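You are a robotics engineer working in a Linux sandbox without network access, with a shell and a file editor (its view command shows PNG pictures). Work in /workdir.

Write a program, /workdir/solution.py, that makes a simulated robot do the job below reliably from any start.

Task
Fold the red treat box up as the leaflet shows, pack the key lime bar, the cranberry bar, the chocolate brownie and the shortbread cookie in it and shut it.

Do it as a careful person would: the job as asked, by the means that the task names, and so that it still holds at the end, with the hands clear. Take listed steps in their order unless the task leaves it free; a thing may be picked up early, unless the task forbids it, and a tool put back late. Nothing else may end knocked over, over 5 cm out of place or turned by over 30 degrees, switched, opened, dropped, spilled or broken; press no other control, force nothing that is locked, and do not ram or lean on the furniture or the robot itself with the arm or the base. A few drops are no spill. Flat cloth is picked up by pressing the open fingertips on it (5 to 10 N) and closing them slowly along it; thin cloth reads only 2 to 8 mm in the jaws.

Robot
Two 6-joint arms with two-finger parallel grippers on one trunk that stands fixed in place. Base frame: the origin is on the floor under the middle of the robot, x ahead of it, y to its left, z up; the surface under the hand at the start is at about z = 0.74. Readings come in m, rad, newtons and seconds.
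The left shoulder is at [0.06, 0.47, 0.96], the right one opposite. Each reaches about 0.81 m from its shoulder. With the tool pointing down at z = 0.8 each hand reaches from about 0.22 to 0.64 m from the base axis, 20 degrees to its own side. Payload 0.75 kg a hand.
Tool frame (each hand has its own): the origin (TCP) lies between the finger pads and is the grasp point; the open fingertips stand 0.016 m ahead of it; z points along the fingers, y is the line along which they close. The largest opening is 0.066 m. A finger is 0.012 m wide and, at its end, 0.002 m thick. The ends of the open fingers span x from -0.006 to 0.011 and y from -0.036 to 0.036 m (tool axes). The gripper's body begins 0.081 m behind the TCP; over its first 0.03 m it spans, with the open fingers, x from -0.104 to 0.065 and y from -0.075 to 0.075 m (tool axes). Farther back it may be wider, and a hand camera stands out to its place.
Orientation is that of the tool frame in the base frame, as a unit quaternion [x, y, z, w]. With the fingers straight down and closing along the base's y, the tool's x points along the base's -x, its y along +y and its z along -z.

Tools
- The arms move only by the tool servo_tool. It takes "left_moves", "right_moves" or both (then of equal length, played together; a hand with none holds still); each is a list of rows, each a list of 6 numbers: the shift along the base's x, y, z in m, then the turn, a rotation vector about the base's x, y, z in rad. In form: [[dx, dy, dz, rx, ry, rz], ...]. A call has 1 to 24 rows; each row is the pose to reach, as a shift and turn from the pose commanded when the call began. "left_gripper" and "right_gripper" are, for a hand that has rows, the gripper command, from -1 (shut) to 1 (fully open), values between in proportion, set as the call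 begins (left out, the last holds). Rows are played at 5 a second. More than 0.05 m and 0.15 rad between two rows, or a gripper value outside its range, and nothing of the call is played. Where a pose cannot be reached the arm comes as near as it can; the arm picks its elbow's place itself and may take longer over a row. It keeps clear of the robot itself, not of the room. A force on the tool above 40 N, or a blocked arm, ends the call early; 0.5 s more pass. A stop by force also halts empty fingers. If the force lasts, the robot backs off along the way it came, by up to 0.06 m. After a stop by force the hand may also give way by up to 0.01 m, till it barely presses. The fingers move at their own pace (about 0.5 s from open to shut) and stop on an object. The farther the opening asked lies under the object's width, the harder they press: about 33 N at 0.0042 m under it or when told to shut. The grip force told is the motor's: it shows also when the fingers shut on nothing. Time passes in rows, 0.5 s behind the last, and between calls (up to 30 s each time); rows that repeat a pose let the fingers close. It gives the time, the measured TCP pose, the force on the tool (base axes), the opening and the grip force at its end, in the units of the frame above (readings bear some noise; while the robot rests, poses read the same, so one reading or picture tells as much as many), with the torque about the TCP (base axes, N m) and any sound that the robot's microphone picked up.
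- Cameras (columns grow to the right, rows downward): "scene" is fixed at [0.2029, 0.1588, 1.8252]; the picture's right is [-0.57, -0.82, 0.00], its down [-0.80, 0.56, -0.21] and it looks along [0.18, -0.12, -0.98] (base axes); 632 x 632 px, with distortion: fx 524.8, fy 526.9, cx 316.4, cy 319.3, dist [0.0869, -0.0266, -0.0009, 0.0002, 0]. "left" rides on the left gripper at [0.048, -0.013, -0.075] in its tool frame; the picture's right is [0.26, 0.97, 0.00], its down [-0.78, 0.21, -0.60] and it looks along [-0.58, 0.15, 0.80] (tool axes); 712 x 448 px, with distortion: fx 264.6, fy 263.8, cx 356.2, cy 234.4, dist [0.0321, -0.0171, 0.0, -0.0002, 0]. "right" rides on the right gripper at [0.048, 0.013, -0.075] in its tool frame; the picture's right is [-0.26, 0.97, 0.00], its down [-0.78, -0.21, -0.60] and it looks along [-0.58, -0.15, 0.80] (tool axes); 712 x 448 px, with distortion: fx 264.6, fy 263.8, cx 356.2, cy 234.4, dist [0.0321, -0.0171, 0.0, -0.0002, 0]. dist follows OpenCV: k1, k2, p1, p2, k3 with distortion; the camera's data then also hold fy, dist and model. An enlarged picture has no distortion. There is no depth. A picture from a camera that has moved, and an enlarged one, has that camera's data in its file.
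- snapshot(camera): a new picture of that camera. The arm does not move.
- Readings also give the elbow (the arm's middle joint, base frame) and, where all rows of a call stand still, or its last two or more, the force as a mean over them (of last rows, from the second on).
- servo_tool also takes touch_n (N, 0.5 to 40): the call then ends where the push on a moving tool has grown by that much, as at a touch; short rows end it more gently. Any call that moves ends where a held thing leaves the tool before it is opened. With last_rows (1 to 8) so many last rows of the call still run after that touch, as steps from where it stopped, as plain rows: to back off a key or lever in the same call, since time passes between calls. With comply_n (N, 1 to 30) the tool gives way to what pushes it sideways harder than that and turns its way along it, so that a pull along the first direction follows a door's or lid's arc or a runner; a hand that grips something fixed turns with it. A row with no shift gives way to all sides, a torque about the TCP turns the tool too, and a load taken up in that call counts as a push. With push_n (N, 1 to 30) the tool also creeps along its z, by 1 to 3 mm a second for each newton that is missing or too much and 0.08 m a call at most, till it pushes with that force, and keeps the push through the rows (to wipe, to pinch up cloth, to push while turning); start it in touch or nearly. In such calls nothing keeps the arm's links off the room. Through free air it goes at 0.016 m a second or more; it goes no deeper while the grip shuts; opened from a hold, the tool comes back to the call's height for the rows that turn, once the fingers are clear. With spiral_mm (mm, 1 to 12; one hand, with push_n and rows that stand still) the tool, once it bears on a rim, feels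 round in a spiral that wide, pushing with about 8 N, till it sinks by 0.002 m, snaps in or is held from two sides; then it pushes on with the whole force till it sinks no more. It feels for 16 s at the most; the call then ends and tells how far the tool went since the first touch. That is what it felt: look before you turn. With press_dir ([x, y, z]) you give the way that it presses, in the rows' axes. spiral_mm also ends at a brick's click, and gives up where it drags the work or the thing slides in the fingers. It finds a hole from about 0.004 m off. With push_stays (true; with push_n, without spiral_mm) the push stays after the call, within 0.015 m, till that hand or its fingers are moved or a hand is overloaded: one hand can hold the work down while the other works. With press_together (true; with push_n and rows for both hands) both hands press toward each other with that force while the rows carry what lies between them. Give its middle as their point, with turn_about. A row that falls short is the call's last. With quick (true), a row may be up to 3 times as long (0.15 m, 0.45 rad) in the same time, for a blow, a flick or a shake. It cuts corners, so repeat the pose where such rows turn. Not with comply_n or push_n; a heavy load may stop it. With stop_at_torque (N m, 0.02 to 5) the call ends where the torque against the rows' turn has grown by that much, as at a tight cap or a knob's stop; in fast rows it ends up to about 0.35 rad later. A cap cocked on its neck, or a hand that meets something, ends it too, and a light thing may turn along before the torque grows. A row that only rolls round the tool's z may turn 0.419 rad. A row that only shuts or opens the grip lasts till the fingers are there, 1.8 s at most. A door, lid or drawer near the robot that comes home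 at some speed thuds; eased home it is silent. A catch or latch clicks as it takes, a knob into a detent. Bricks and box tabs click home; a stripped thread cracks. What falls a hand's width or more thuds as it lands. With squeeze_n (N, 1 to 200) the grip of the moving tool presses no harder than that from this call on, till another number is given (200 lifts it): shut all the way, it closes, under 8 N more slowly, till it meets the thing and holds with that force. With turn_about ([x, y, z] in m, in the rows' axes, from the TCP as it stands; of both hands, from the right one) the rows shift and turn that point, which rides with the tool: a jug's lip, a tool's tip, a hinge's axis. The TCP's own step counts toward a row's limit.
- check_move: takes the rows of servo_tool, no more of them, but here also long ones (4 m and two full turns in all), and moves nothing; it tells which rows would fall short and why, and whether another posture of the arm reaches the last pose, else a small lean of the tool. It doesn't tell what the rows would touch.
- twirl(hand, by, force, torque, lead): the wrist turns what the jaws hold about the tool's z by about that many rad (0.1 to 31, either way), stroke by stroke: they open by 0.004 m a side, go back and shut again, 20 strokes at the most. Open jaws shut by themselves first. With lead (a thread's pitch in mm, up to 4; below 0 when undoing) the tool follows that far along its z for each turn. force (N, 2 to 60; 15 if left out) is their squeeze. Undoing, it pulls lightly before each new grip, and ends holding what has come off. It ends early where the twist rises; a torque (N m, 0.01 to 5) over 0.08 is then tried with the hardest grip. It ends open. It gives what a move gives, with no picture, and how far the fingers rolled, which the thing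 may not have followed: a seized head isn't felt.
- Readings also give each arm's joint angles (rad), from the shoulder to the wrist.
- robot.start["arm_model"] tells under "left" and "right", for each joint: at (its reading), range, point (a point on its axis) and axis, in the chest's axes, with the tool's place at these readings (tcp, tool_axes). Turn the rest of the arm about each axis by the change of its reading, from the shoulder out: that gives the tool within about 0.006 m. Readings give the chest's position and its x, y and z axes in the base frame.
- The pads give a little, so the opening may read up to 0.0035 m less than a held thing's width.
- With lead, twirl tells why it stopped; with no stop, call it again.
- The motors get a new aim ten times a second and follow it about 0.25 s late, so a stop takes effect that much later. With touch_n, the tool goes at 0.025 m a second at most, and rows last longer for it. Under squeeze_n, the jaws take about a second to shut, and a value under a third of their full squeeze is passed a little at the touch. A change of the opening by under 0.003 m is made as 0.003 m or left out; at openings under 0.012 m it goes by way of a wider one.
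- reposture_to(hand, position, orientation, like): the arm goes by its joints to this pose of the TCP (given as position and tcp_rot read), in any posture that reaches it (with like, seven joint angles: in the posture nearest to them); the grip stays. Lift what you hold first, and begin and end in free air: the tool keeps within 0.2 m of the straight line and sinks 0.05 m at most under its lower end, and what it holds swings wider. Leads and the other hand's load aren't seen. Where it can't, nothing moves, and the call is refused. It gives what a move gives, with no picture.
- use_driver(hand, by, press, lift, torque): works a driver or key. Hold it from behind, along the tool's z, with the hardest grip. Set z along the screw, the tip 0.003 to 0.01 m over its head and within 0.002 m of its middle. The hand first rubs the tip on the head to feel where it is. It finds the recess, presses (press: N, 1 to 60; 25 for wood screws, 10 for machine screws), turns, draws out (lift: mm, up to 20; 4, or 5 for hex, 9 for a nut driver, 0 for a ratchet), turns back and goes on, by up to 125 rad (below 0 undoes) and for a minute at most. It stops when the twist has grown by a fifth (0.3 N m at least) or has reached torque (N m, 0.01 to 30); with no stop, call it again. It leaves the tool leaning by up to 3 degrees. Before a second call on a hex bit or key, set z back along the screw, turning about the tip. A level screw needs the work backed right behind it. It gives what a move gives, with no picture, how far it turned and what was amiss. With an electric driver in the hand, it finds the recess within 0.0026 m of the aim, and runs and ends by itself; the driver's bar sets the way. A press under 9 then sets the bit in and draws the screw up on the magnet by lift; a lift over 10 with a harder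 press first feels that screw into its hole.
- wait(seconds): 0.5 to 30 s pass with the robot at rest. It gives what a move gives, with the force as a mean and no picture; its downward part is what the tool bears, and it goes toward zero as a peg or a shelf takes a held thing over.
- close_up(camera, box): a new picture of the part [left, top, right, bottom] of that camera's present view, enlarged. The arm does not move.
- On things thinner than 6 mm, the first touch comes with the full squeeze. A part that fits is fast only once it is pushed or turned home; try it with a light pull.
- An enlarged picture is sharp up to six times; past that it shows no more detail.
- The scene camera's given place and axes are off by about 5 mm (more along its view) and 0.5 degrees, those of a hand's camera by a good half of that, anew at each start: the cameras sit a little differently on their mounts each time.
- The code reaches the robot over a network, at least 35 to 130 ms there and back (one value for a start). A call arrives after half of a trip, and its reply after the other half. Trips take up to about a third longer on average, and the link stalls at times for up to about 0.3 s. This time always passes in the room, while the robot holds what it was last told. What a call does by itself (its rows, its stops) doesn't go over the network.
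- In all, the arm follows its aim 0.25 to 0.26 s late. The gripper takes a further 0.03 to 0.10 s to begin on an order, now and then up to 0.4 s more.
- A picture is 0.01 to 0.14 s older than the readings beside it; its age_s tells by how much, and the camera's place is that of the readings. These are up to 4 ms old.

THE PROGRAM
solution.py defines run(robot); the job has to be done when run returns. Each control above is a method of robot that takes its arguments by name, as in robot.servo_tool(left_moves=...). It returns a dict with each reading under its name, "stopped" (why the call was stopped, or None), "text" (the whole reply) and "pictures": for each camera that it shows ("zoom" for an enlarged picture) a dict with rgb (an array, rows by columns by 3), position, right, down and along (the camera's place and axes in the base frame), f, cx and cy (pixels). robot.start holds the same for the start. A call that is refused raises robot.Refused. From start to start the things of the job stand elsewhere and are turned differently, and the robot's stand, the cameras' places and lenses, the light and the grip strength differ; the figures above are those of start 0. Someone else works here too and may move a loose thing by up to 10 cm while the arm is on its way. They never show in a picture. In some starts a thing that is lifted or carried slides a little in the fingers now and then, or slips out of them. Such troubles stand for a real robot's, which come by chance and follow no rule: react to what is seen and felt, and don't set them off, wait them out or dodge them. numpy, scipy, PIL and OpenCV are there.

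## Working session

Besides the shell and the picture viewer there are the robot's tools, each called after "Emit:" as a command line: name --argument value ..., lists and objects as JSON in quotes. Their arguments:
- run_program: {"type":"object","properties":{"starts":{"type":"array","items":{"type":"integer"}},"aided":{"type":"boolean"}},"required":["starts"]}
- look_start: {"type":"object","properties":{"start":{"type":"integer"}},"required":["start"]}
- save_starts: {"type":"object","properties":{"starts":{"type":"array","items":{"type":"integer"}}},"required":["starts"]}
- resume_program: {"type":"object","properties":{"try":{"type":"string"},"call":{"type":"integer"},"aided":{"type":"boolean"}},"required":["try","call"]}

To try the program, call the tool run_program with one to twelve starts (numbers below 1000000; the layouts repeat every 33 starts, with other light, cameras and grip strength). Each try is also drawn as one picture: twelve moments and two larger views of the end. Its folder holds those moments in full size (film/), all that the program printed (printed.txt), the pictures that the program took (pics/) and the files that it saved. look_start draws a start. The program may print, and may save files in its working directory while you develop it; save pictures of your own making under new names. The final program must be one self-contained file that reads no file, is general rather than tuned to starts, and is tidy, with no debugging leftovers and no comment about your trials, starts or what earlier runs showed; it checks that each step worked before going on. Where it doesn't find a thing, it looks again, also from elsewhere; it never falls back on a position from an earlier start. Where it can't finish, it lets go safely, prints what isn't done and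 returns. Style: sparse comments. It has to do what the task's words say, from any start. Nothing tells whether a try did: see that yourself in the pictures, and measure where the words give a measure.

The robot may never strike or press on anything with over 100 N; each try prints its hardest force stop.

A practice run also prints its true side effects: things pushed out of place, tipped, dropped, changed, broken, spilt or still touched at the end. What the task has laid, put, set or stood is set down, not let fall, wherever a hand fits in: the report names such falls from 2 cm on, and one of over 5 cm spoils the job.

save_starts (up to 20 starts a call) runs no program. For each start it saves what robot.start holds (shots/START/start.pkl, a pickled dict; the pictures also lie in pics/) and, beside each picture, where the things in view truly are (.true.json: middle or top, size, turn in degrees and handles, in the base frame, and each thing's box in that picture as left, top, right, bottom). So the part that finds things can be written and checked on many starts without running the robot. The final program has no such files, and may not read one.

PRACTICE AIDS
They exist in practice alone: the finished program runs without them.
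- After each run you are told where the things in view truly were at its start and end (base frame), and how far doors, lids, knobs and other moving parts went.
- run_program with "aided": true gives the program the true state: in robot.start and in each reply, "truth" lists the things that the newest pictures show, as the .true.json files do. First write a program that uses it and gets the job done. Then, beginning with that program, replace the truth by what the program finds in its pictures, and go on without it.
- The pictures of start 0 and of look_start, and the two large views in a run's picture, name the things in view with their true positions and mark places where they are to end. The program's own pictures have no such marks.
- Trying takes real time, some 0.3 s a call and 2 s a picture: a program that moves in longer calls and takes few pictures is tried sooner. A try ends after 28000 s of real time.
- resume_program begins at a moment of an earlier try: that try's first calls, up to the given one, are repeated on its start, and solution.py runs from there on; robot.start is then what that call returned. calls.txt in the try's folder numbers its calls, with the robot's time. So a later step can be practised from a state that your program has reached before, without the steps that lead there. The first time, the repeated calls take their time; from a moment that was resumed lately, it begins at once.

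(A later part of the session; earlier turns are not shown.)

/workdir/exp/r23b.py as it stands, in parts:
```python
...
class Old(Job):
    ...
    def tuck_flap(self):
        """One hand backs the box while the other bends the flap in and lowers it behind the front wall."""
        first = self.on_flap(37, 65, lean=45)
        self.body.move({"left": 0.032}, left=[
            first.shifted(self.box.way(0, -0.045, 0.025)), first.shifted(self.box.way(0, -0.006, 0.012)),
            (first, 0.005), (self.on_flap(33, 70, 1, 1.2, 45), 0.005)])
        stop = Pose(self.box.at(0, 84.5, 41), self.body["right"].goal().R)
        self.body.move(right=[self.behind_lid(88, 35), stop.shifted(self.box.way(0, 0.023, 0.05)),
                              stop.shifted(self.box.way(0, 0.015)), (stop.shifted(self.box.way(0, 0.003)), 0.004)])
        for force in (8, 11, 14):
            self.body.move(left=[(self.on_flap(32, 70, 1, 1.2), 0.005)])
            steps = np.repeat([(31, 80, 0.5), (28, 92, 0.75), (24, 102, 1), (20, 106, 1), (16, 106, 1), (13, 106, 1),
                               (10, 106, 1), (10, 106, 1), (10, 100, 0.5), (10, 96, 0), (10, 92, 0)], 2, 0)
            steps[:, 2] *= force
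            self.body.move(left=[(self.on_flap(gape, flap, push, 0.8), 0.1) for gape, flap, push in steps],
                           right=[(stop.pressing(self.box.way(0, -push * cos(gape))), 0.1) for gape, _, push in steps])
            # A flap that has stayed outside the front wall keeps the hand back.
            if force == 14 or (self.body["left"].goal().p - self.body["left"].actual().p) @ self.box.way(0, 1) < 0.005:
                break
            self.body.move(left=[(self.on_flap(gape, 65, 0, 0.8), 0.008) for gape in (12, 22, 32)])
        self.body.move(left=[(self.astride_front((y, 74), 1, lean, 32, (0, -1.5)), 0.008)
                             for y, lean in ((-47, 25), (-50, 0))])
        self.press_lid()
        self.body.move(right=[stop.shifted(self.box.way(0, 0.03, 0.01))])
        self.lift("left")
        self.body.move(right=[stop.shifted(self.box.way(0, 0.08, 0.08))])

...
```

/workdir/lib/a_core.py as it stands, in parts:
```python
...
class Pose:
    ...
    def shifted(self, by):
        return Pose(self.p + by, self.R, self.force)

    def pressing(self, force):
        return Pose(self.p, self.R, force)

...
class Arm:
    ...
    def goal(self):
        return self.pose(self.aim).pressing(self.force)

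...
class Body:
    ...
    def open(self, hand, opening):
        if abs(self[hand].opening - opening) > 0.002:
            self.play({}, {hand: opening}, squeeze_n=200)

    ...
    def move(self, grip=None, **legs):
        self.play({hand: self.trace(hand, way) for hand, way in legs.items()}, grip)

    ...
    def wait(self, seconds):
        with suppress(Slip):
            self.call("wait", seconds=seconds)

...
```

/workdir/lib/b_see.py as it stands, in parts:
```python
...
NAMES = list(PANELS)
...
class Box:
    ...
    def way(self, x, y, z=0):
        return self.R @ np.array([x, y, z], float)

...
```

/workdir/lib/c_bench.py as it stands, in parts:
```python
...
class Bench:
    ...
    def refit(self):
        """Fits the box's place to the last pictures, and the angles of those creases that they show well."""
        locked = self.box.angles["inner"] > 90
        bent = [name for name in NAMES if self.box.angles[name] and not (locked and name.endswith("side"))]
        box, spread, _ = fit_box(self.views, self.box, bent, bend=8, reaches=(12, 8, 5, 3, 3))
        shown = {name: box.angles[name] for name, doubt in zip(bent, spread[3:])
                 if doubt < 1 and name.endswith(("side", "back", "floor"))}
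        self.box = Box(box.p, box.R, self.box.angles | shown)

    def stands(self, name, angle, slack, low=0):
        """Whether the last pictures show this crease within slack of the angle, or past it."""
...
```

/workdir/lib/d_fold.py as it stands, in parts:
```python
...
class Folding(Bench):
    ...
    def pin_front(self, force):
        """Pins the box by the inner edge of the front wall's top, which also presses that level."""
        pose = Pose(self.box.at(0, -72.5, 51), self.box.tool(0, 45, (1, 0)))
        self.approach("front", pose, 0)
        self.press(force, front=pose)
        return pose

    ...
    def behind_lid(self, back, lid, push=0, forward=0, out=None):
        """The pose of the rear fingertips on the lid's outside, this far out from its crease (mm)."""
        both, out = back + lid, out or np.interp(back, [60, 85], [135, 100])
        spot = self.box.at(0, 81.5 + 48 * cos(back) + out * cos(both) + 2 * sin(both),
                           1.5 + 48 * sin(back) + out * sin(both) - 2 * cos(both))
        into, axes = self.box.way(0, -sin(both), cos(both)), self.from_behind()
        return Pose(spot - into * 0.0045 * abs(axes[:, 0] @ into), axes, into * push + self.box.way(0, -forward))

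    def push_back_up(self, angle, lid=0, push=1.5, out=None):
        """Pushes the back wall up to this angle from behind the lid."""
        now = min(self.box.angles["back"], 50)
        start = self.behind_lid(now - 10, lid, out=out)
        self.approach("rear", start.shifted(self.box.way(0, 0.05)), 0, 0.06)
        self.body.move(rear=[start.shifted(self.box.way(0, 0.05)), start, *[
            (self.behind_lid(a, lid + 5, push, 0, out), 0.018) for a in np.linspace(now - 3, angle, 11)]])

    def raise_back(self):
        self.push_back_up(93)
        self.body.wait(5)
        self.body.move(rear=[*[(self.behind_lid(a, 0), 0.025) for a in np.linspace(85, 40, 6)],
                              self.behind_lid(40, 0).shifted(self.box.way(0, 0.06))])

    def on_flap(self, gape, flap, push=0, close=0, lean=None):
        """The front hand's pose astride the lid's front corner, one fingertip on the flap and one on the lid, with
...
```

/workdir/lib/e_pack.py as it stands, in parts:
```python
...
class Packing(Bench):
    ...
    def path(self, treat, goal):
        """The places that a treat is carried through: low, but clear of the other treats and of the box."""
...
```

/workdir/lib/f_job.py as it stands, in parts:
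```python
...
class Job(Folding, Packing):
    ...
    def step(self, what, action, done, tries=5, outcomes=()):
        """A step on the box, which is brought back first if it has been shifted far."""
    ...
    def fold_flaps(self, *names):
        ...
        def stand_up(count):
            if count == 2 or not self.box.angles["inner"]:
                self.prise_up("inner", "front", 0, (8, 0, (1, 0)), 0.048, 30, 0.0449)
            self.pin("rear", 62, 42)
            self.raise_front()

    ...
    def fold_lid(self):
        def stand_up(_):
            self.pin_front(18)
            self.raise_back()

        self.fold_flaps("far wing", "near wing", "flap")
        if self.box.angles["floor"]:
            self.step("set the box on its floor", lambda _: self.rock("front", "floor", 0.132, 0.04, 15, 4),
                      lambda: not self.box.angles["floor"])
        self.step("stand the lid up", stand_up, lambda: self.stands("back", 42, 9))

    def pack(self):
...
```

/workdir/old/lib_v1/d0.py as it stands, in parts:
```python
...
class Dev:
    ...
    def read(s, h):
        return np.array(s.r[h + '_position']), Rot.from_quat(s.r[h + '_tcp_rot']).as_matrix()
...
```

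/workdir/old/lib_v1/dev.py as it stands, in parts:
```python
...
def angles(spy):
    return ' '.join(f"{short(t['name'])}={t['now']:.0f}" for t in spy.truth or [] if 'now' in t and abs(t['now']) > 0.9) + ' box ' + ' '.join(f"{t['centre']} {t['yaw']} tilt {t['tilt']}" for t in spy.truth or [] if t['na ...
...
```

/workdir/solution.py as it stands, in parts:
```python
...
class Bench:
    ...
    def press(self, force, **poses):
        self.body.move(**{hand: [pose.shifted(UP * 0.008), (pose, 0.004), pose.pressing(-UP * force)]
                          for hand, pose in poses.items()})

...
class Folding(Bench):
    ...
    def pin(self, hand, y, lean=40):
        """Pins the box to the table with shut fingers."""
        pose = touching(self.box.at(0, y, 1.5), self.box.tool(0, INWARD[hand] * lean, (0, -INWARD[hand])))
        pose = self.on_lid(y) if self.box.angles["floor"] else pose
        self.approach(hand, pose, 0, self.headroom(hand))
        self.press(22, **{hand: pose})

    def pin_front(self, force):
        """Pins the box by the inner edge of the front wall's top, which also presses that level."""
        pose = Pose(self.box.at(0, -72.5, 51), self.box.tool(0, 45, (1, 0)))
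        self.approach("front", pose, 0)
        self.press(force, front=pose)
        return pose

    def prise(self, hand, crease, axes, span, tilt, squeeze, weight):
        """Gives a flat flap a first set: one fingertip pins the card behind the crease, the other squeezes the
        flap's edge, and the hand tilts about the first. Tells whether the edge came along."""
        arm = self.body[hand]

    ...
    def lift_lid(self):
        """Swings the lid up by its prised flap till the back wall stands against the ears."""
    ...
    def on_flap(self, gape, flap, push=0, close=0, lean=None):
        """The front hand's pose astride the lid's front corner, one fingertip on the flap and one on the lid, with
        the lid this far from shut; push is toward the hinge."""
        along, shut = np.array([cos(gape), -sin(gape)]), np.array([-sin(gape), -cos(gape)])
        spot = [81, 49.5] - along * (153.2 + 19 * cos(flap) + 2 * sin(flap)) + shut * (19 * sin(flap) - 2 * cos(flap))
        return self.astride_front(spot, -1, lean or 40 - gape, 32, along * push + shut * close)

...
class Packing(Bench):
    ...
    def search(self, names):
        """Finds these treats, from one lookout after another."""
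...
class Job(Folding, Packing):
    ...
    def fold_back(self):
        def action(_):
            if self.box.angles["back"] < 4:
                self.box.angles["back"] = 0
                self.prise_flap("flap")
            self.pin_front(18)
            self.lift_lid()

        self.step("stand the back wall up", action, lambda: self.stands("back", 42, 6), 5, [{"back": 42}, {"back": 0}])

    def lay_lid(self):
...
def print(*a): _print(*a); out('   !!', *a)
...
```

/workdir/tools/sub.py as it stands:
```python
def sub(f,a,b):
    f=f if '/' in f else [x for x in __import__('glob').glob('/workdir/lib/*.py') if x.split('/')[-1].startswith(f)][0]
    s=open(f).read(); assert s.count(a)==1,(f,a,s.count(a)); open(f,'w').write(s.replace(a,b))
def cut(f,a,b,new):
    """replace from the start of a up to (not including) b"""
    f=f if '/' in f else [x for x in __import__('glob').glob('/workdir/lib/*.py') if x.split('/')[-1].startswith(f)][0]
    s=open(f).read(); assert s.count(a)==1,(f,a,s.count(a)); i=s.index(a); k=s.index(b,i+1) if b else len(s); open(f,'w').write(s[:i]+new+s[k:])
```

```bash
cd /workdir && cp -r lib old/lib_074 && python3 - <<'EOF'
import sys
sys.path.insert(0,'tools')
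from sub import sub
sub('f_', '''        def stand_up(_):
            self.pin_front(18)
            self.raise_back()

        self.fold_flaps("far wing"''', '''        self.fold_flaps("far wing"''')
sub('f_', '''        self.step("stand the lid up", stand_up, lambda: self.stands("back", 42, 9))
''', '')
sub('d_', '''    def raise_back(self):
        self.push_back_up(93)
        self.body.wait(5)
        self.body.move(rear=[*[(self.behind_lid(a, 0), 0.025) for a in np.linspace(85, 40, 6)],
                              self.behind_lid(40, 0).shifted(self.box.way(0, 0.06))])

''', '')
sub('c_', '''        locked = self.box.angles["inner"] > 90
        bent = [name for name in NAMES if self.box.angles[name] and not (locked and name.endswith("side"))]
''', '''        angles = self.box.angles
        # Locked sides and a floor that is seen past raised wings would only draw the fit astray.
        fixed = ("near side", "far side") * (angles["inner"] > 90) + ("floor",) * (angles["far wing"] > 45)
        bent = [name for name in NAMES if angles[name] and name not in fixed]
''')
EOF
grep -n "pin_front\|raise_back" lib/*.py exp/full*.py; cat tools/rocked.py | head -60; cat exp/full.py exp/full2.py; cat lib/a_core.py | sed -n 150,336p
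```

```text
lib/d_fold.py:88:    def pin_front(self, force):
lib/d_fold.py:322:        pin, first = self.pin_front(14), self.on_flap(37, 65, lean=45)
lib/d_fold.py:334:        pin, first = self.pin_front(14), self.on_flap(42, 76, lean=25)
lib/f_job.py:166:            self.pin_front(18)
import sys; sys.path.insert(0,'/workdir/tools')
from lib import *
from multiprocessing import Pool
def one(run):
    R=load(run); out=[]
    off=None
    for i,r in enumerate(R[:-1]):
        if r['who']=='<listcomp>' or r['who']=='locate':
            if r['camera']!='front' or R[i+1]['camera']!='rear': continue
            b=box_of(r); t=(r['truth'].get('red treat box') or R[i+1]['truth'].get('red treat box'))
            if not (b.angles['floor'] and b.angles['far wing']>45) or not t or t['tilt']<20: continue
            views=[view_of(r),view_of(R[i+1])]
            o=pickle.load(open(f'/workdir/runs/{run}/ck_fold_lid.pkl','rb'))['off']
            res=[]
            for fix in (0,1):
                bent=[n for n in NAMES if b.angles[n] and not n.endswith('side') and not (fix and n=='floor')]
                f=fit_box(views,b,bent,bend=8,reaches=(12,8,5,3,3))[0]
                g=Box(f.p,f.R,b.angles|{'floor':f.angles['floor']})
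                e=g.local(np.array(t['centre'])+o)-g.local(g.frames()['floor'][1])
                res.append(f"({e[0]:.0f},{e[1]:.0f}) {g.angles['floor']:.0f} {mismatch(views,g):.3f}")
            out.append(' / '.join(res))
    return run+'  '+'  |  '.join(out)
runs=[os.path.basename(p) for p in sorted(glob.glob('/workdir/runs/074_*'))]
with Pool(4) as p:
    for l in p.imap(one,runs): print(l,flush=True)
def run(robot): stages(fresh(robot))
_rock = Folding.rock; SHALLOW = []
def rock_(s, hand, name, o, up, lean, end):
    if SHALLOW and name == 'back': SHALLOW.pop(); end = 10; out('   SHALLOW ROCK')
    _rock(s, hand, name, o, up, lean, end)
Folding.rock = rock_
def run(robot):
    t = [t for t in robot.start.get('truth') or [] if t['name'] == 'red treat box']
    if t and round(t[0]['centre'][0], 3) in MARK: SHALLOW.append(1)
    stages(fresh(robot))
MARK = (0.482, 0.447)

    def calibrate(self, sightings):
        """Fits the arm's errors to sightings: motor angles, camera place, axes and their covariance."""
        prior = np.repeat([0.05, 0.015, 0.0035, 0.005], [6, 3, 3, 3])
        noise = np.diag(np.repeat([0.0005, 0.003], 3) ** 2)
        whiten = [np.linalg.inv(np.linalg.cholesky(s[3] + noise)) for s in sightings]

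        def misfits(x):
            self.offsets, self.shift, self.mount_error = x[:6], x[6:9], x[9:]
            rows = []
            for (read, p, R, _), W in zip(sightings, whiten):
                place, axes = self.camera(read)
                rows.append(W @ np.r_[place - p, rotvec(axes @ R.T)])
            return np.r_[np.ravel(rows), x / prior]

        x = least_squares(misfits, np.r_[self.offsets, self.shift, self.mount_error], x_scale=prior).x
        x = least_squares(misfits, x, x_scale=prior, loss="cauchy", f_scale=2).x
        return np.linalg.norm(misfits(x)[:-15].reshape(-1, 6), axis=1)

    def solve(self, pose, near=None):
        """Motor angles for a true pose, next to `near` or with the forearm least twisted; None if out of reach."""
        wrist = pose.p - pose.R @ (TIP + UP * self.TOOL) - self.shift - self.shoulder
        cosine = (wrist @ wrist - self.UPPER ** 2 - self.FORE ** 2) / (2 * self.UPPER * self.FORE)
        if abs(cosine) > 0.995:
            return None
        bend, heading = np.arccos(cosine), np.arctan2(wrist[1], wrist[0])
        upper = np.arctan2(np.hypot(*wrist[:2]), wrist[2]) - np.arctan2(
            self.FORE * np.sin(bend), self.UPPER + self.FORE * cosine)
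        M = rot([0, -upper - bend, 0]) @ rot(-UP * heading) @ pose.R
        options = [np.array([heading * self.sense, upper - self.CRANK, bend + self.CRANK,
                             np.arctan2(s * M[1, 2], s * M[0, 2]) * self.sense, s * np.arccos(min(M[2, 2], 1.0)),
                             np.arctan2(s * M[2, 1], -s * M[2, 0]) * self.sense]) - self.offsets for s in (1, -1)]
        options = [q for q in options if np.all(q > self.range[:, 0] + 0.05) and np.all(q < self.range[:, 1] - 0.05)
                   and (near is None or abs(q - near).max() < 0.9)]
        return min(options, key=lambda q: abs(q[3]) + 0.3 * abs(q[5]), default=None)

    def goal(self):
        return self.pose(self.aim).pressing(self.force)

    def actual(self):
        return self.pose(self.read)

    def weight(self, q):
        """Torque of the arm's own weight on each joint."""
        p, R, axes, points = self.chain(q)
        masses = ((1, (points[1] + points[2]) / 2, 0.8), (2, (points[2] + points[4]) / 2, 0.75),
                  (5, p - R @ [0.01, 0, 0.11], 0.8))
        torque = np.zeros(6)
        for last, centre, mass in masses:
            torque[:last + 1] += (np.cross(axes, centre - points) @ UP)[:last + 1] * -9.81 * mass
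        return torque

    def lead(self, q, side, force):
        """The TCP pose to command so that the soft joints come to rest at q, pressing with force."""
        weight = self.weight(q)
        p, R, axes, points = self.chain(q)
        load = np.cross(axes, p + R @ TIP - points) @ force
        aim = q - SAG[0] - SAG[1] * weight + side * (BAND[0] + BAND[1] * abs(weight)) + load / STIFFNESS
        return self.chain(np.clip(aim, self.range[:, 0] + 0.005, self.range[:, 1] - 0.005))[:2]

    def head_for(self, q, force):
        self.side = np.clip(self.side + (q - self.aim) / 0.002, -1, 1)
        self.aim, self.force, self.command = q, force, self.lead(q, self.side, force)
        return self.command

    def update(self, reply):
        self.opening = reply[self.name + "_gripper_width"]
        self.felt = np.array(reply[self.name + "_force"])
        self.measured = (np.array(reply[self.name + "_position"]),
                         Rotation.from_quat(reply[self.name + "_tcp_rot"]).as_matrix())
        coarse = np.array(reply[self.name + "_joint angles"])[JOINTS]
        # The position reads finer than the angles do.
        p, _, axes, points = self.chain(coarse)
        self.read = coarse + np.linalg.pinv(np.cross(axes, p - points).T, 1e-3) @ (self.measured[0] - p)


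class Body:
    """Moves both arms along true poses, making up for sag and friction."""

    def __init__(self, robot):
        self.robot = robot
        self.arms = {hand: Arm(name, robot.start) for hand, name in zip(HANDS, ("left", "right"))}
        self.clicks = 0

    def __getitem__(self, hand):
        return self.arms[hand]

    def swap(self):
        self.arms = dict(zip(HANDS, (self["rear"], self["front"])))

    def take(self, reply):
        self.clicks += str(reply.get("heard")).count("click")
        for arm in self.arms.values():
            arm.update(reply)
        if reply["stopped"]:
            for arm in self.arms.values():
                # A stopped arm lets go of its force, but is still held up where it is.
                arm.aim, arm.side = arm.read, np.zeros(6)
                arm.head_for(arm.read, np.zeros(3))
            raise (Slip if "left the tool" in reply["stopped"] else Trouble)(reply["stopped"])

    def call(self, control, **arguments):
        try:
            self.take(getattr(self.robot, control)(**arguments))
        except self.robot.Refused as refusal:
            raise Refusal(refusal) from None

    def anchor(self, hand, q):
        """Goes to q by the joints, after which the commanded pose is known exactly."""
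        arm = self[hand]
        side = np.where(abs(q - arm.read) > 0.02, np.sign(q - arm.read), arm.side)
        p, R = arm.lead(q, side, np.zeros(3))
        self.call("reposture_to", hand=arm.name, position=p.tolist(), like=np.insert(q, 2, 0).tolist(),
                  orientation=Rotation.from_matrix(R).as_quat().tolist())
        arm.aim, arm.command, arm.side, arm.force = q, (p, R), side, np.zeros(3)

    def trace(self, hand, legs, start=None):
        """Rows (angles, force) for straight legs, each a Pose or (Pose, metres a row)."""
        arm = self[hand]
        q, force = (arm.aim, arm.force) if start is None else start
        here, rows = arm.pose(q).pressing(force), []
        for leg in legs:
            to, step = leg if isinstance(leg, tuple) else (leg, 0.035)
            count = max(1, int(np.ceil(max(np.linalg.norm(to.p - here.p) / step,
                                           np.linalg.norm(rotvec(to.R @ here.R.T)) / min(0.12, step * 15),
                                           np.linalg.norm(to.force - here.force) / 6) - 0.01)))
            for i in range(1, count + 1):
                pose = here.toward(to, i / count)
                q = arm.solve(pose, q)
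                if q is None:
                    raise Trouble(f"the {arm.name} hand cannot reach {np.round(pose.p, 3)}")
                rows.append((q, pose.force))
            here = to
        return rows

    def open(self, hand, opening):
        if abs(self[hand].opening - opening) > 0.002:
            self.play({}, {hand: opening}, squeeze_n=200)

    def grip(self, hand, opening, force, rows=5):
        self.play({hand: [(self[hand].aim, self[hand].force)] * rows}, {hand: opening}, squeeze_n=force)

    def move(self, grip=None, **legs):
        self.play({hand: self.trace(hand, way) for hand, way in legs.items()}, grip)

    def play(self, rows, grip=None, holding=False, **options):
        """Plays rows of one or both arms; the shorter list waits at its end.
        Card that slides from between the fingers ends the move only if they are holding it."""
        rows = dict(rows)
        for hand in grip or {}:
            options[self[hand].name + "_gripper"] = float(np.clip(grip[hand] / 0.033 - 1, -1, 1))
            rows.setdefault(hand, [(self[hand].aim, self[hand].force)])
        pressing = {hand: [(arm.aim, arm.force * part) for part in (0.4, 0.7, 1)]
                    for hand, arm in self.arms.items() if arm.force.any()}
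        commands, numbers, origins = [], [], {hand: self[hand].command for hand in rows}
        for i in range(max(len(way) for way in rows.values())):
            ends = {hand: (self[hand].command, self[hand].head_for(*way[min(i, len(way) - 1)]))
                    for hand, way in rows.items()}
            count = 1 + int(max(max(np.linalg.norm(b[0] - a[0]) / 0.049, np.linalg.norm(rotvec(b[1] @ a[1].T)) / 0.145)
                                for a, b in ends.values()))
            numbers += [i] * count
            commands += [{hand: (a[0] + (b[0] - a[0]) * part, rot(rotvec(b[1] @ a[1].T) * part) @ a[1])
                          for hand, (a, b) in ends.items()} for part in np.arange(1, count + 1) / count]
        for first in range(0, len(commands), 24):
            batch = commands[first:first + 24]
            moves = {self[hand].name + "_moves": [np.r_[row[hand][0] - p, rotvec(row[hand][1] @ R.T)].tolist()
                                                  for row in batch] for hand, (p, R) in origins.items()}
            origins = batch[-1]
            try:
                self.call("servo_tool", **moves, **({} if first else options))
            except Slip as slip:
                if holding:
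                    raise
                row = re.search(r"row (\d+)", str(slip))
                reached = numbers[first + min(int(row[1]) if row else len(batch), len(batch)) - 1]
                rest = {hand: way[min(reached, len(way) - 1):] for hand, way in rows.items()}
                return self.play(pressing | rest, **options)

    def wait(self, seconds):
        with suppress(Slip):
            self.call("wait", seconds=seconds)

    def look(self, camera, box=None):
        camera = self[camera].name if camera in HANDS else camera
        if box is None:
            return self.robot.snapshot(camera=camera)["pictures"][camera]
        return self.robot.close_up(camera=camera, box=[int(v) for v in box])["pictures"]["zoom"]
```

```bash
cd /workdir && python3 - <<'EOF'
import sys
sys.path.insert(0,'tools')
from sub import sub
sub('d_', '''        self.press(force, front=pose)
        return pose
''', '''        self.press(force, front=pose)

    def unpin_front(self):
        """Backs off along the fingers, so that they cannot catch under the front wall's top."""
        pose = self.body["front"].goal().pressing((0, 0, 0))
        self.body.move(front=[pose, pose.shifted(self.box.way(0, -0.04, 0.035))])
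''')
sub('d_', '''        pin, first = self.pin_front(14), self.on_flap(37, 65, lean=45)
        self.push_back_up(91)
        self.body.move(rear=[(self.behind_lid(91, a, 2.5, 1), 0.014) for a in (18, 30, 42, 54)])
        self.body.move(front=[pin, pin.shifted(self.box.way(0, -0.04, 0.035))])
''', '''        first = self.on_flap(37, 65, lean=45)
        self.pin_front(14)
        self.push_back_up(91)
        self.body.move(rear=[(self.behind_lid(91, a, 2.5, 1), 0.014) for a in (18, 30, 42, 54)])
        self.unpin_front()
''')
sub('d_', '''        pin, first = self.pin_front(14), self.on_flap(42, 76, lean=25)
        self.push_back_up(91, self.box.angles["lid"], 4, 12)
        self.body.move(rear=[(self.behind_lid(91, 54, 4, 1, out), 0.014) for out in (25, 45)])
        self.body.move(front=[pin, pin.shifted(self.box.way(0, -0.04, 0.035))])
''', '''        first = self.on_flap(42, 76, lean=25)
        self.pin_front(14)
        self.push_back_up(91, self.box.angles["lid"], 4, 12)
        self.body.move(rear=[(self.behind_lid(91, 54, 4, 1, out), 0.014) for out in (25, 45)])
        self.unpin_front()
''')
sub('f_', '''            self.lift_lid()
''', '''            self.lift_lid()
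            self.unpin_front()
            self.body.open("front", 0.066)
''')
EOF
grep -n "class Pose" -A28 lib/a_core.py; ./mk; awk 'length>120' solution.py | wc -l; python3 -m pyflakes solution.py; cat tools/smoke.py | head -50; python3 tools/dry3.py 12 tray fold_back fold_lid 2>&1 | tail -15
```

```text
86:class Pose:
87-    """Place of the fingertips' middle, the tool's axes, and the force to press with."""
88-
89-    def __init__(self, p, R, force=(0, 0, 0)):
90-        self.p, self.R, self.force = np.array(p, float), R, np.array(force, float)
91-
92-    def shifted(self, by):
93-        return Pose(self.p + by, self.R, self.force)
94-
95-    def pressing(self, force):
96-        return Pose(self.p, self.R, force)
97-
98-    def toward(self, other, part):
99-        return Pose(self.p + (other.p - self.p) * part, rot(rotvec(other.R @ self.R.T) * part) @ self.R,
100-                    self.force + (other.force - self.force) * part)
101-
102-
103-class Arm:
104-    """Kinematics of one arm. True angles are the motors' readings plus `offsets`."""
105-
106-    UPPER, CRANK, FORE, TOOL = 0.30586, 0.19611, 0.3, 0.1997
107-
108-    def __init__(self, name, start):
109-        model = start["arm_model"][name]
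110-        self.name = name
111-        self.range = np.array(model["range"])[JOINTS]
112-        self.shoulder = np.array(model["point"][1]) + np.round(start["chest position"], 3)
113-        self.sense = np.sign(model["axis"][0][2])
114-        self.offsets, self.shift = np.zeros(6), np.zeros(3)
0
# runs solution.py against a fake robot that returns the start's pictures, to catch plain errors
import pickle,os,runpy,numpy as np,sys
os.chdir('/tmp'); G=runpy.run_path('/workdir/solution.py'); st=pickle.load(open('/workdir/shots/%s/start.pkl' % (sys.argv[2:] or [12])[0],'rb'))
class F:
    Refused=KeyError; start=st; n=0
    def __getattr__(s,name):
        def call(**k):
            s.n+=1
            if s.n>int(sys.argv[1]): raise SystemExit('enough')
            return dict(st,stopped=None,pictures=dict(st['pictures'],zoom=st['pictures']['scene']))
        return call
G['run'](F())
edge 0.4850000000000009
12 fold_back 57s 
12 fold_lid 191s box=1[rock<rock] hands=29[overfold<fold]
python3.13: No module named pyflakes
```

```bash
cd /workdir && cat lib/dev.py | head -140
```

```text
# ---- dev only
import pickle, sys, os, time, traceback
np.set_printoptions(precision=4, suppress=True, linewidth=200)
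LOG = []; VIEWS = []; J = []
TRUE = {'near side':'right side','far side':'left side','near front ear':'right front ear','far front ear':'left front ear','near back ear':'right back ear','far back ear':'left back ear','front':'front wall','top':'wall top','inner':'inner wall','back':'back wall','lid':'lid','flap':'lid flap','near wing':'right lid wing','far wing':'left lid wing'}
def sh(n): return ''.join(w[0] for w in n.split()) if ' ' in n else n
def out(*a):
    with open('dev.txt', 'a') as f: _print(*a, file=f)
_print = print
def print(*a): _print(*a); out('   !!', *a)
class Spy:
    def __init__(s, robot):
        s.robot = robot; s.start = robot.start; s.Refused = robot.Refused; s.n = 0; s.off = np.zeros(3); s.dyaw = 0; s.truth = {}; s.clock = robot.start.get('clock', 0); s.note(robot.start)
    def note(s, r):
        s.clock = r.get('clock', s.clock)
        for t in r.get('truth') or []: s.truth[t['name']] = dict(t, n=s.n)
    def __getattr__(s, name):
        def call(**kw):
            try: r = getattr(s.robot, name)(**kw)
            except s.Refused as e: out('   refused', name, str(e)[:150]); raise
            s.n += 1; s.note(r)
            if r.get('heard') or r.get('stopped'): out(f'   c{s.n} t{s.clock:.0f}', r.get('heard') or '', r.get('stopped') or '')
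            LOG.append((name, kw, {k: v for k, v in r.items() if k != 'pictures'})); return r
        return call
def save(): pickle.dump(LOG, open('log.pkl', 'wb')); pickle.dump(VIEWS, open('views.pkl', 'wb'))
def pack_(v):
    if isinstance(v, Box): return ('Box', v.p, v.R, dict(v.angles))
    if isinstance(v, Treat): return ('Treat', v.name, v.p, v.yaw)
    return v
def checkpoint(j, name):
    spy = j.body.robot
    pickle.dump(dict(box=pack_(j.box), treats=[pack_(t) for t in j.treats.values()], arms={h: a.__dict__ for h, a in j.body.arms.items()}, n=spy.n, off=spy.off, dyaw=spy.dyaw, clicks=j.body.clicks, table=j.table, extra={k: v for k, v in j.__dict__.items() if k not in ('body', 'box', 'treats', 'views', 'table', 'blind')}), open(f'ck_{name}.pkl', 'wb')); out(f'[ck {name}: call {spy.n}]')
def restore(robot, run, name):
    d = pickle.load(open(f'/workdir/runs/{run}/ck_{name}.pkl', 'rb')); spy = Spy(robot); spy.n, spy.off, spy.dyaw = d['n'], d['off'], d['dyaw']
    j = Job.__new__(Job); j.packed = set(); j.blind = []; j.__dict__.update(d.get('extra', {})); j.box = Box(*d['box'][1:]); j.treats = {t[1]: Treat(*t[1:]) for t in d['treats']}; j.views = []; j.table = d['table']
    j.body = b = Body.__new__(Body); b.robot = spy; b.arms = {}; b.reply = robot.start; b.clicks = d['clicks']
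    for h, v in d['arms'].items(): a = b.arms[dict(left='front', right='rear').get(h, h)] = Arm.__new__(Arm); a.__dict__.update(v)
    J[:] = [j]; j.views = [j.view(h) for h in HANDS]; return j
def ang(j, n, age=2):
    spy = j.body.robot; m = TRUE[n]
    if j.body['front'].name == 'right': m = m.replace('right', 'L').replace('left', 'right').replace('L', 'left')
    t = spy.truth.get('red treat box ' + m); return t['now'] if t and t['n'] > spy.n - age else np.nan
def tr(j, age=2):
    spy = j.body.robot; o = ' '.join(f"{sh(n)}={ang(j,n,age):.0f}" for n in TRUE if abs(ang(j,n,age)) > 1.5); t = spy.truth.get('red treat box')
    if t and t['n'] > spy.n - age:
        e = j.box.local(np.array(t['centre']) + spy.off) - j.box.local(j.box.frames()['floor'][1]); o += f" err({e[0]:.0f},{e[1]:.0f},{(t['yaw'] + spy.dyaw - np.degrees(j.box.yaw) + 180) % 360 - 180:.1f})" + (f" tilt{t['tilt']}" if t['tilt'] else '')
    return o
def loc(j, h, f=0): a = j.body[h].actual(); return j.box.local(a.p + f*a.R[:,1]*j.body[h].opening/2).round(0)
def zm(j, x=0, y=0, size=0.33, z=0):
    sc = J[1] if len(J) > 1 else J.append(View(j.body.look('scene'))) or J[1]
    P = j.box.at(x, y, z); c = sc.project(P); w = sc.picture['f'] * size / 2 / np.linalg.norm(P - sc.p)
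    return j.view('scene', np.clip([c[0]-w, c[1]-w, c[0]+w, c[1]+w], 0, 631))
def say(j, tag, h, look=True):
    a = j.body[h]
    if look: zm(j, 0, 40, 0.45, 30)
    out('    ', tag, f'w{a.opening*1000:.1f}', loc(j,h), 'e', ((a.actual().p-a.goal().p)@j.box.R*1000).round(0), 'F', (a.felt@j.box.R).round(0), tr(j, 1))
def hook_(cls, name, after):
    f = getattr(cls, name)
    def g(s, *a, **k):
        r = f(s, *a, **k)
        try: after(s, r, *a, **k)
        except RuntimeError: raise
        except Exception as e: out('hook error', name, repr(e))
        return r
    setattr(cls, name, g)
_take = Body.take
def take(b, reply): b.reply = reply; _take(b, reply)
Body.take = take
def stamp(j): return f'c{j.body.robot.n} t{j.body.robot.clock:.0f}'
def _view(j, v, camera, part=None):
    spy = j.body.robot; VIEWS.append(dict(n=spy.n, camera=camera, p=v.p.copy(), R=v.R.copy(), lens={k: x for k, x in v.picture.items() if k != 'rgb'}, box=pack_(j.box), who=sys._getframe(2).f_code.co_name, truth={k: t for k, t in spy.truth.items() if t['n'] >= spy.n}, off=spy.off))
def _locate(j, r, *a):
    spy = j.body.robot; t = spy.truth.get('red treat box')
    if t and not spy.off.any(): spy.off = j.box.p - t['centre']; spy.dyaw = np.degrees(j.box.yaw) - t['yaw']; out('  offset', spy.off)
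    d = j.place.local(j.box.p); out('  ', stamp(j), f'box({d[0]:.0f},{d[1]:.0f},{np.degrees(j.box.yaw)-180:.1f}) mm{mismatch(j.views, j.box):.3f} [{j.box.angles["near side"]:.0f},{j.box.angles["far side"]:.0f}|{j.box.angles["floor"]:.0f},{j.box.angles["back"]:.0f}]', tr(j))
    if t and t['n'] > spy.n - 2 and np.linalg.norm((np.array(t['centre']) + spy.off - j.box.frames()['floor'][1])[:2]) > 0.02: out('   MISLOCATED')
hook_(Bench, 'view', _view); hook_(Bench, 'locate', _locate)
hook_(Bench, 'survey', lambda j, r: out(stamp(j), 'survey', j.box.p, np.degrees(j.box.yaw).round(1)))
hook_(Bench, 'calibrate', lambda j, r, h: out(stamp(j), 'calibrate', h, r, CAL[0].round(1), np.degrees(j.body[h].offsets).round(1), (j.body[h].shift * 1000).round(0)))
CAL = [np.zeros(0)]; hook_(Arm, 'calibrate', lambda a, r, s: CAL.__setitem__(0, r))
_gauge = gauge
def gauge(views, box, name, low, high):
    r = _gauge(views, box, name, low, high); out('    gauge', sh(name), r); return r
_seam = gauge_ear
def gauge_ear(views, box, name):
    r = _seam(views, box, name); out('    seam', sh(name), r[0], f'{r[1]:.2f}'); return r
_find = find_treat
def find_treat(view, name, box, *a, **k):
    t, s = _find(view, name, box, *a, **k); spy = J[0].body.robot; T = spy.truth.get(name); per = 90 if 'brow' in name else 180
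    e = f" err{((t.p - T['centre'] - spy.off)[:2] * 1000).round(0)} {0 if t.round else (np.degrees(t.yaw) - T['yaw'] + per/2) % per - per/2:.0f}" if T and T['n'] >= spy.n else ''
    if s > 0.1 or e or a: out(f'    c{spy.n} see', name[:3], f'{s:.2f}', t.p[:2].round(3), e)
    return t, s
hook_(Folding, 'prise', lambda j, r, h, c, *a: out('    prise', c.name, r, ' '.join(f"{l[2][j.body[h].name + '_gripper_width'] * 1000:.0f}/{l[2][j.body[h].name + '_grip_force']:.0f}/{l[2][j.body[h].name + '_force'][2]:.0f}" for l in LOG[-9:-2] if l[0] in ('servo_tool', 'wait'))))
hook_(Packing, 'plan', lambda j, r, h, t, goal, *a: out('    plan', h, t.name[:3], t.p[:2].round(3), '->', goal[:2].round(3), r and (r[0], round(np.degrees(r[1])))))
hook_(Body, 'grip', lambda b, r, h, o, f, *a: f < 8 and out(f'    c{b.robot.n} grip w{b[h].opening*1000:.1f} g{b.reply[b[h].name + "_grip_force"]}'))
_attempt = Bench.attempt; NCK = [0]
def attempt(j, what, *a, **k):
    checkpoint(j, str(j.body.robot.n)); out(stamp(j), what.upper()); _attempt(j, what, *a, **k)
Bench.attempt = attempt
_stand = Bench.stand_back
STAGES = ('get_ready', 'fold_sides', 'fold_ears', 'fold_front', 'fold_back', 'fold_lid', 'pack', 'shut')
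def stages(j, first='get_ready', last='shut'):
    try:
        for s in STAGES[STAGES.index(first):STAGES.index(last) + 1]:
            if s != first: checkpoint(j, s)
            getattr(j, s)()
        _print('DONE', last, stamp(j))
    except Trouble as e: print('STOPPED', s, e); j.stand_back()
    except Exception: out(traceback.format_exc()); _print(traceback.format_exc()[-100:])
    finally: save()
def fresh(robot):
    j = Job(Spy(robot)); J[:] = [j]; return j
def peek(j, h, tag, *names):
    a = j.body[h]; j.view(h); g = j.body.reply[a.name + '_grip_force']
    if any(np.isnan(ang(j, n, 1)) for n in names): zm(j, 0, 40, 0.45, 30)
    t = j.body.robot.truth.get('red treat box'); e = j.box.local(np.array(t['centre']) + j.body.robot.off)
    out('  ', tag, f'w{a.opening*1000:.1f} g{g}', loc(j,h,-1), loc(j,h,1), 'e', ((a.actual().p-a.goal().p)@j.box.R*1000).round(0), 'F', (a.felt@j.box.R).round(0), ' '.join(f'{sh(n)}={ang(j,n,2):.1f}' for n in names), f"box({e[0]:.0f},{e[1]:.0f},{(t['yaw'] + j.body.robot.dyaw - np.degrees(j.box.yaw) + 180) % 360 - 180:.1f}) z{e[2]:.0f} tilt{t['tilt']}")
WATCH = []
def watch(method, *names):
    cls = Folding if hasattr(Folding, method) else Packing; f = getattr(cls, method)
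    def g(s, *a, **k):
        WATCH.append((method, names))
        try: return f(s, *a, **k)
        finally: WATCH.pop()
    setattr(cls, method, g)
def _watched(b, r, *a, **k):
    if not WATCH or not WATCH[-1][1]: return
    j = J[0]; hands = [h for h in HANDS if a and isinstance(a[0], dict) and h in a[0]] or WATCHED[:1]
    if not hands or sys._getframe(2).f_code.co_name == 'open': return
    WATCHED[:] = hands; method, names = WATCH[-1]; peek(j, hands[0], f'c{b.robot.n} {method[:9]} {hands[0][0]}', *names)
WATCHED = []; hook_(Body, 'play', _watched); hook_(Body, 'wait', _watched)
```

```bash
cd /workdir && ./mk && python3 tools/smoke.py 30; python3 - <<'EOF'
import ast,re
src=open('/workdir/solution.py').read(); t=ast.parse(src)
names=[n.name for n in ast.walk(t) if isinstance(n,(ast.FunctionDef,ast.ClassDef))]
names+= [x.id for n in t.body if isinstance(n,ast.Assign) for tt in n.targets for x in ast.walk(tt) if isinstance(x,ast.Name)]
print('unused:',[n for n in set(names) if len(re.findall(r'\b'+n+r'\b',src))<2 and not n.startswith('__')])
print(len(src.splitlines()), 'lines;', 'dev' in src and [l for l in src.splitlines() if re.search(r'truth|pickle|open\(.*[\'"]r|debug',l)])
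EOF
(timeout 200 python3 tools/dry3.py 29 tray fold_back fold_lid 2>&1 | tail -4)
```

```text
unused: ['run']
1953 lines; False
edge 0.3800000000000009
29 fold_back 57s shelf=23[lift_lid<action[0.45 0.36 1.12][0.42 0.2  0.97]]
29 fold_lid 196s box=1[rock<rock] shelf=29[approach<hook[0.45 0.36 1.01][0.42 0.22 0.84]] hands=29[overfold<fold]
enough
```

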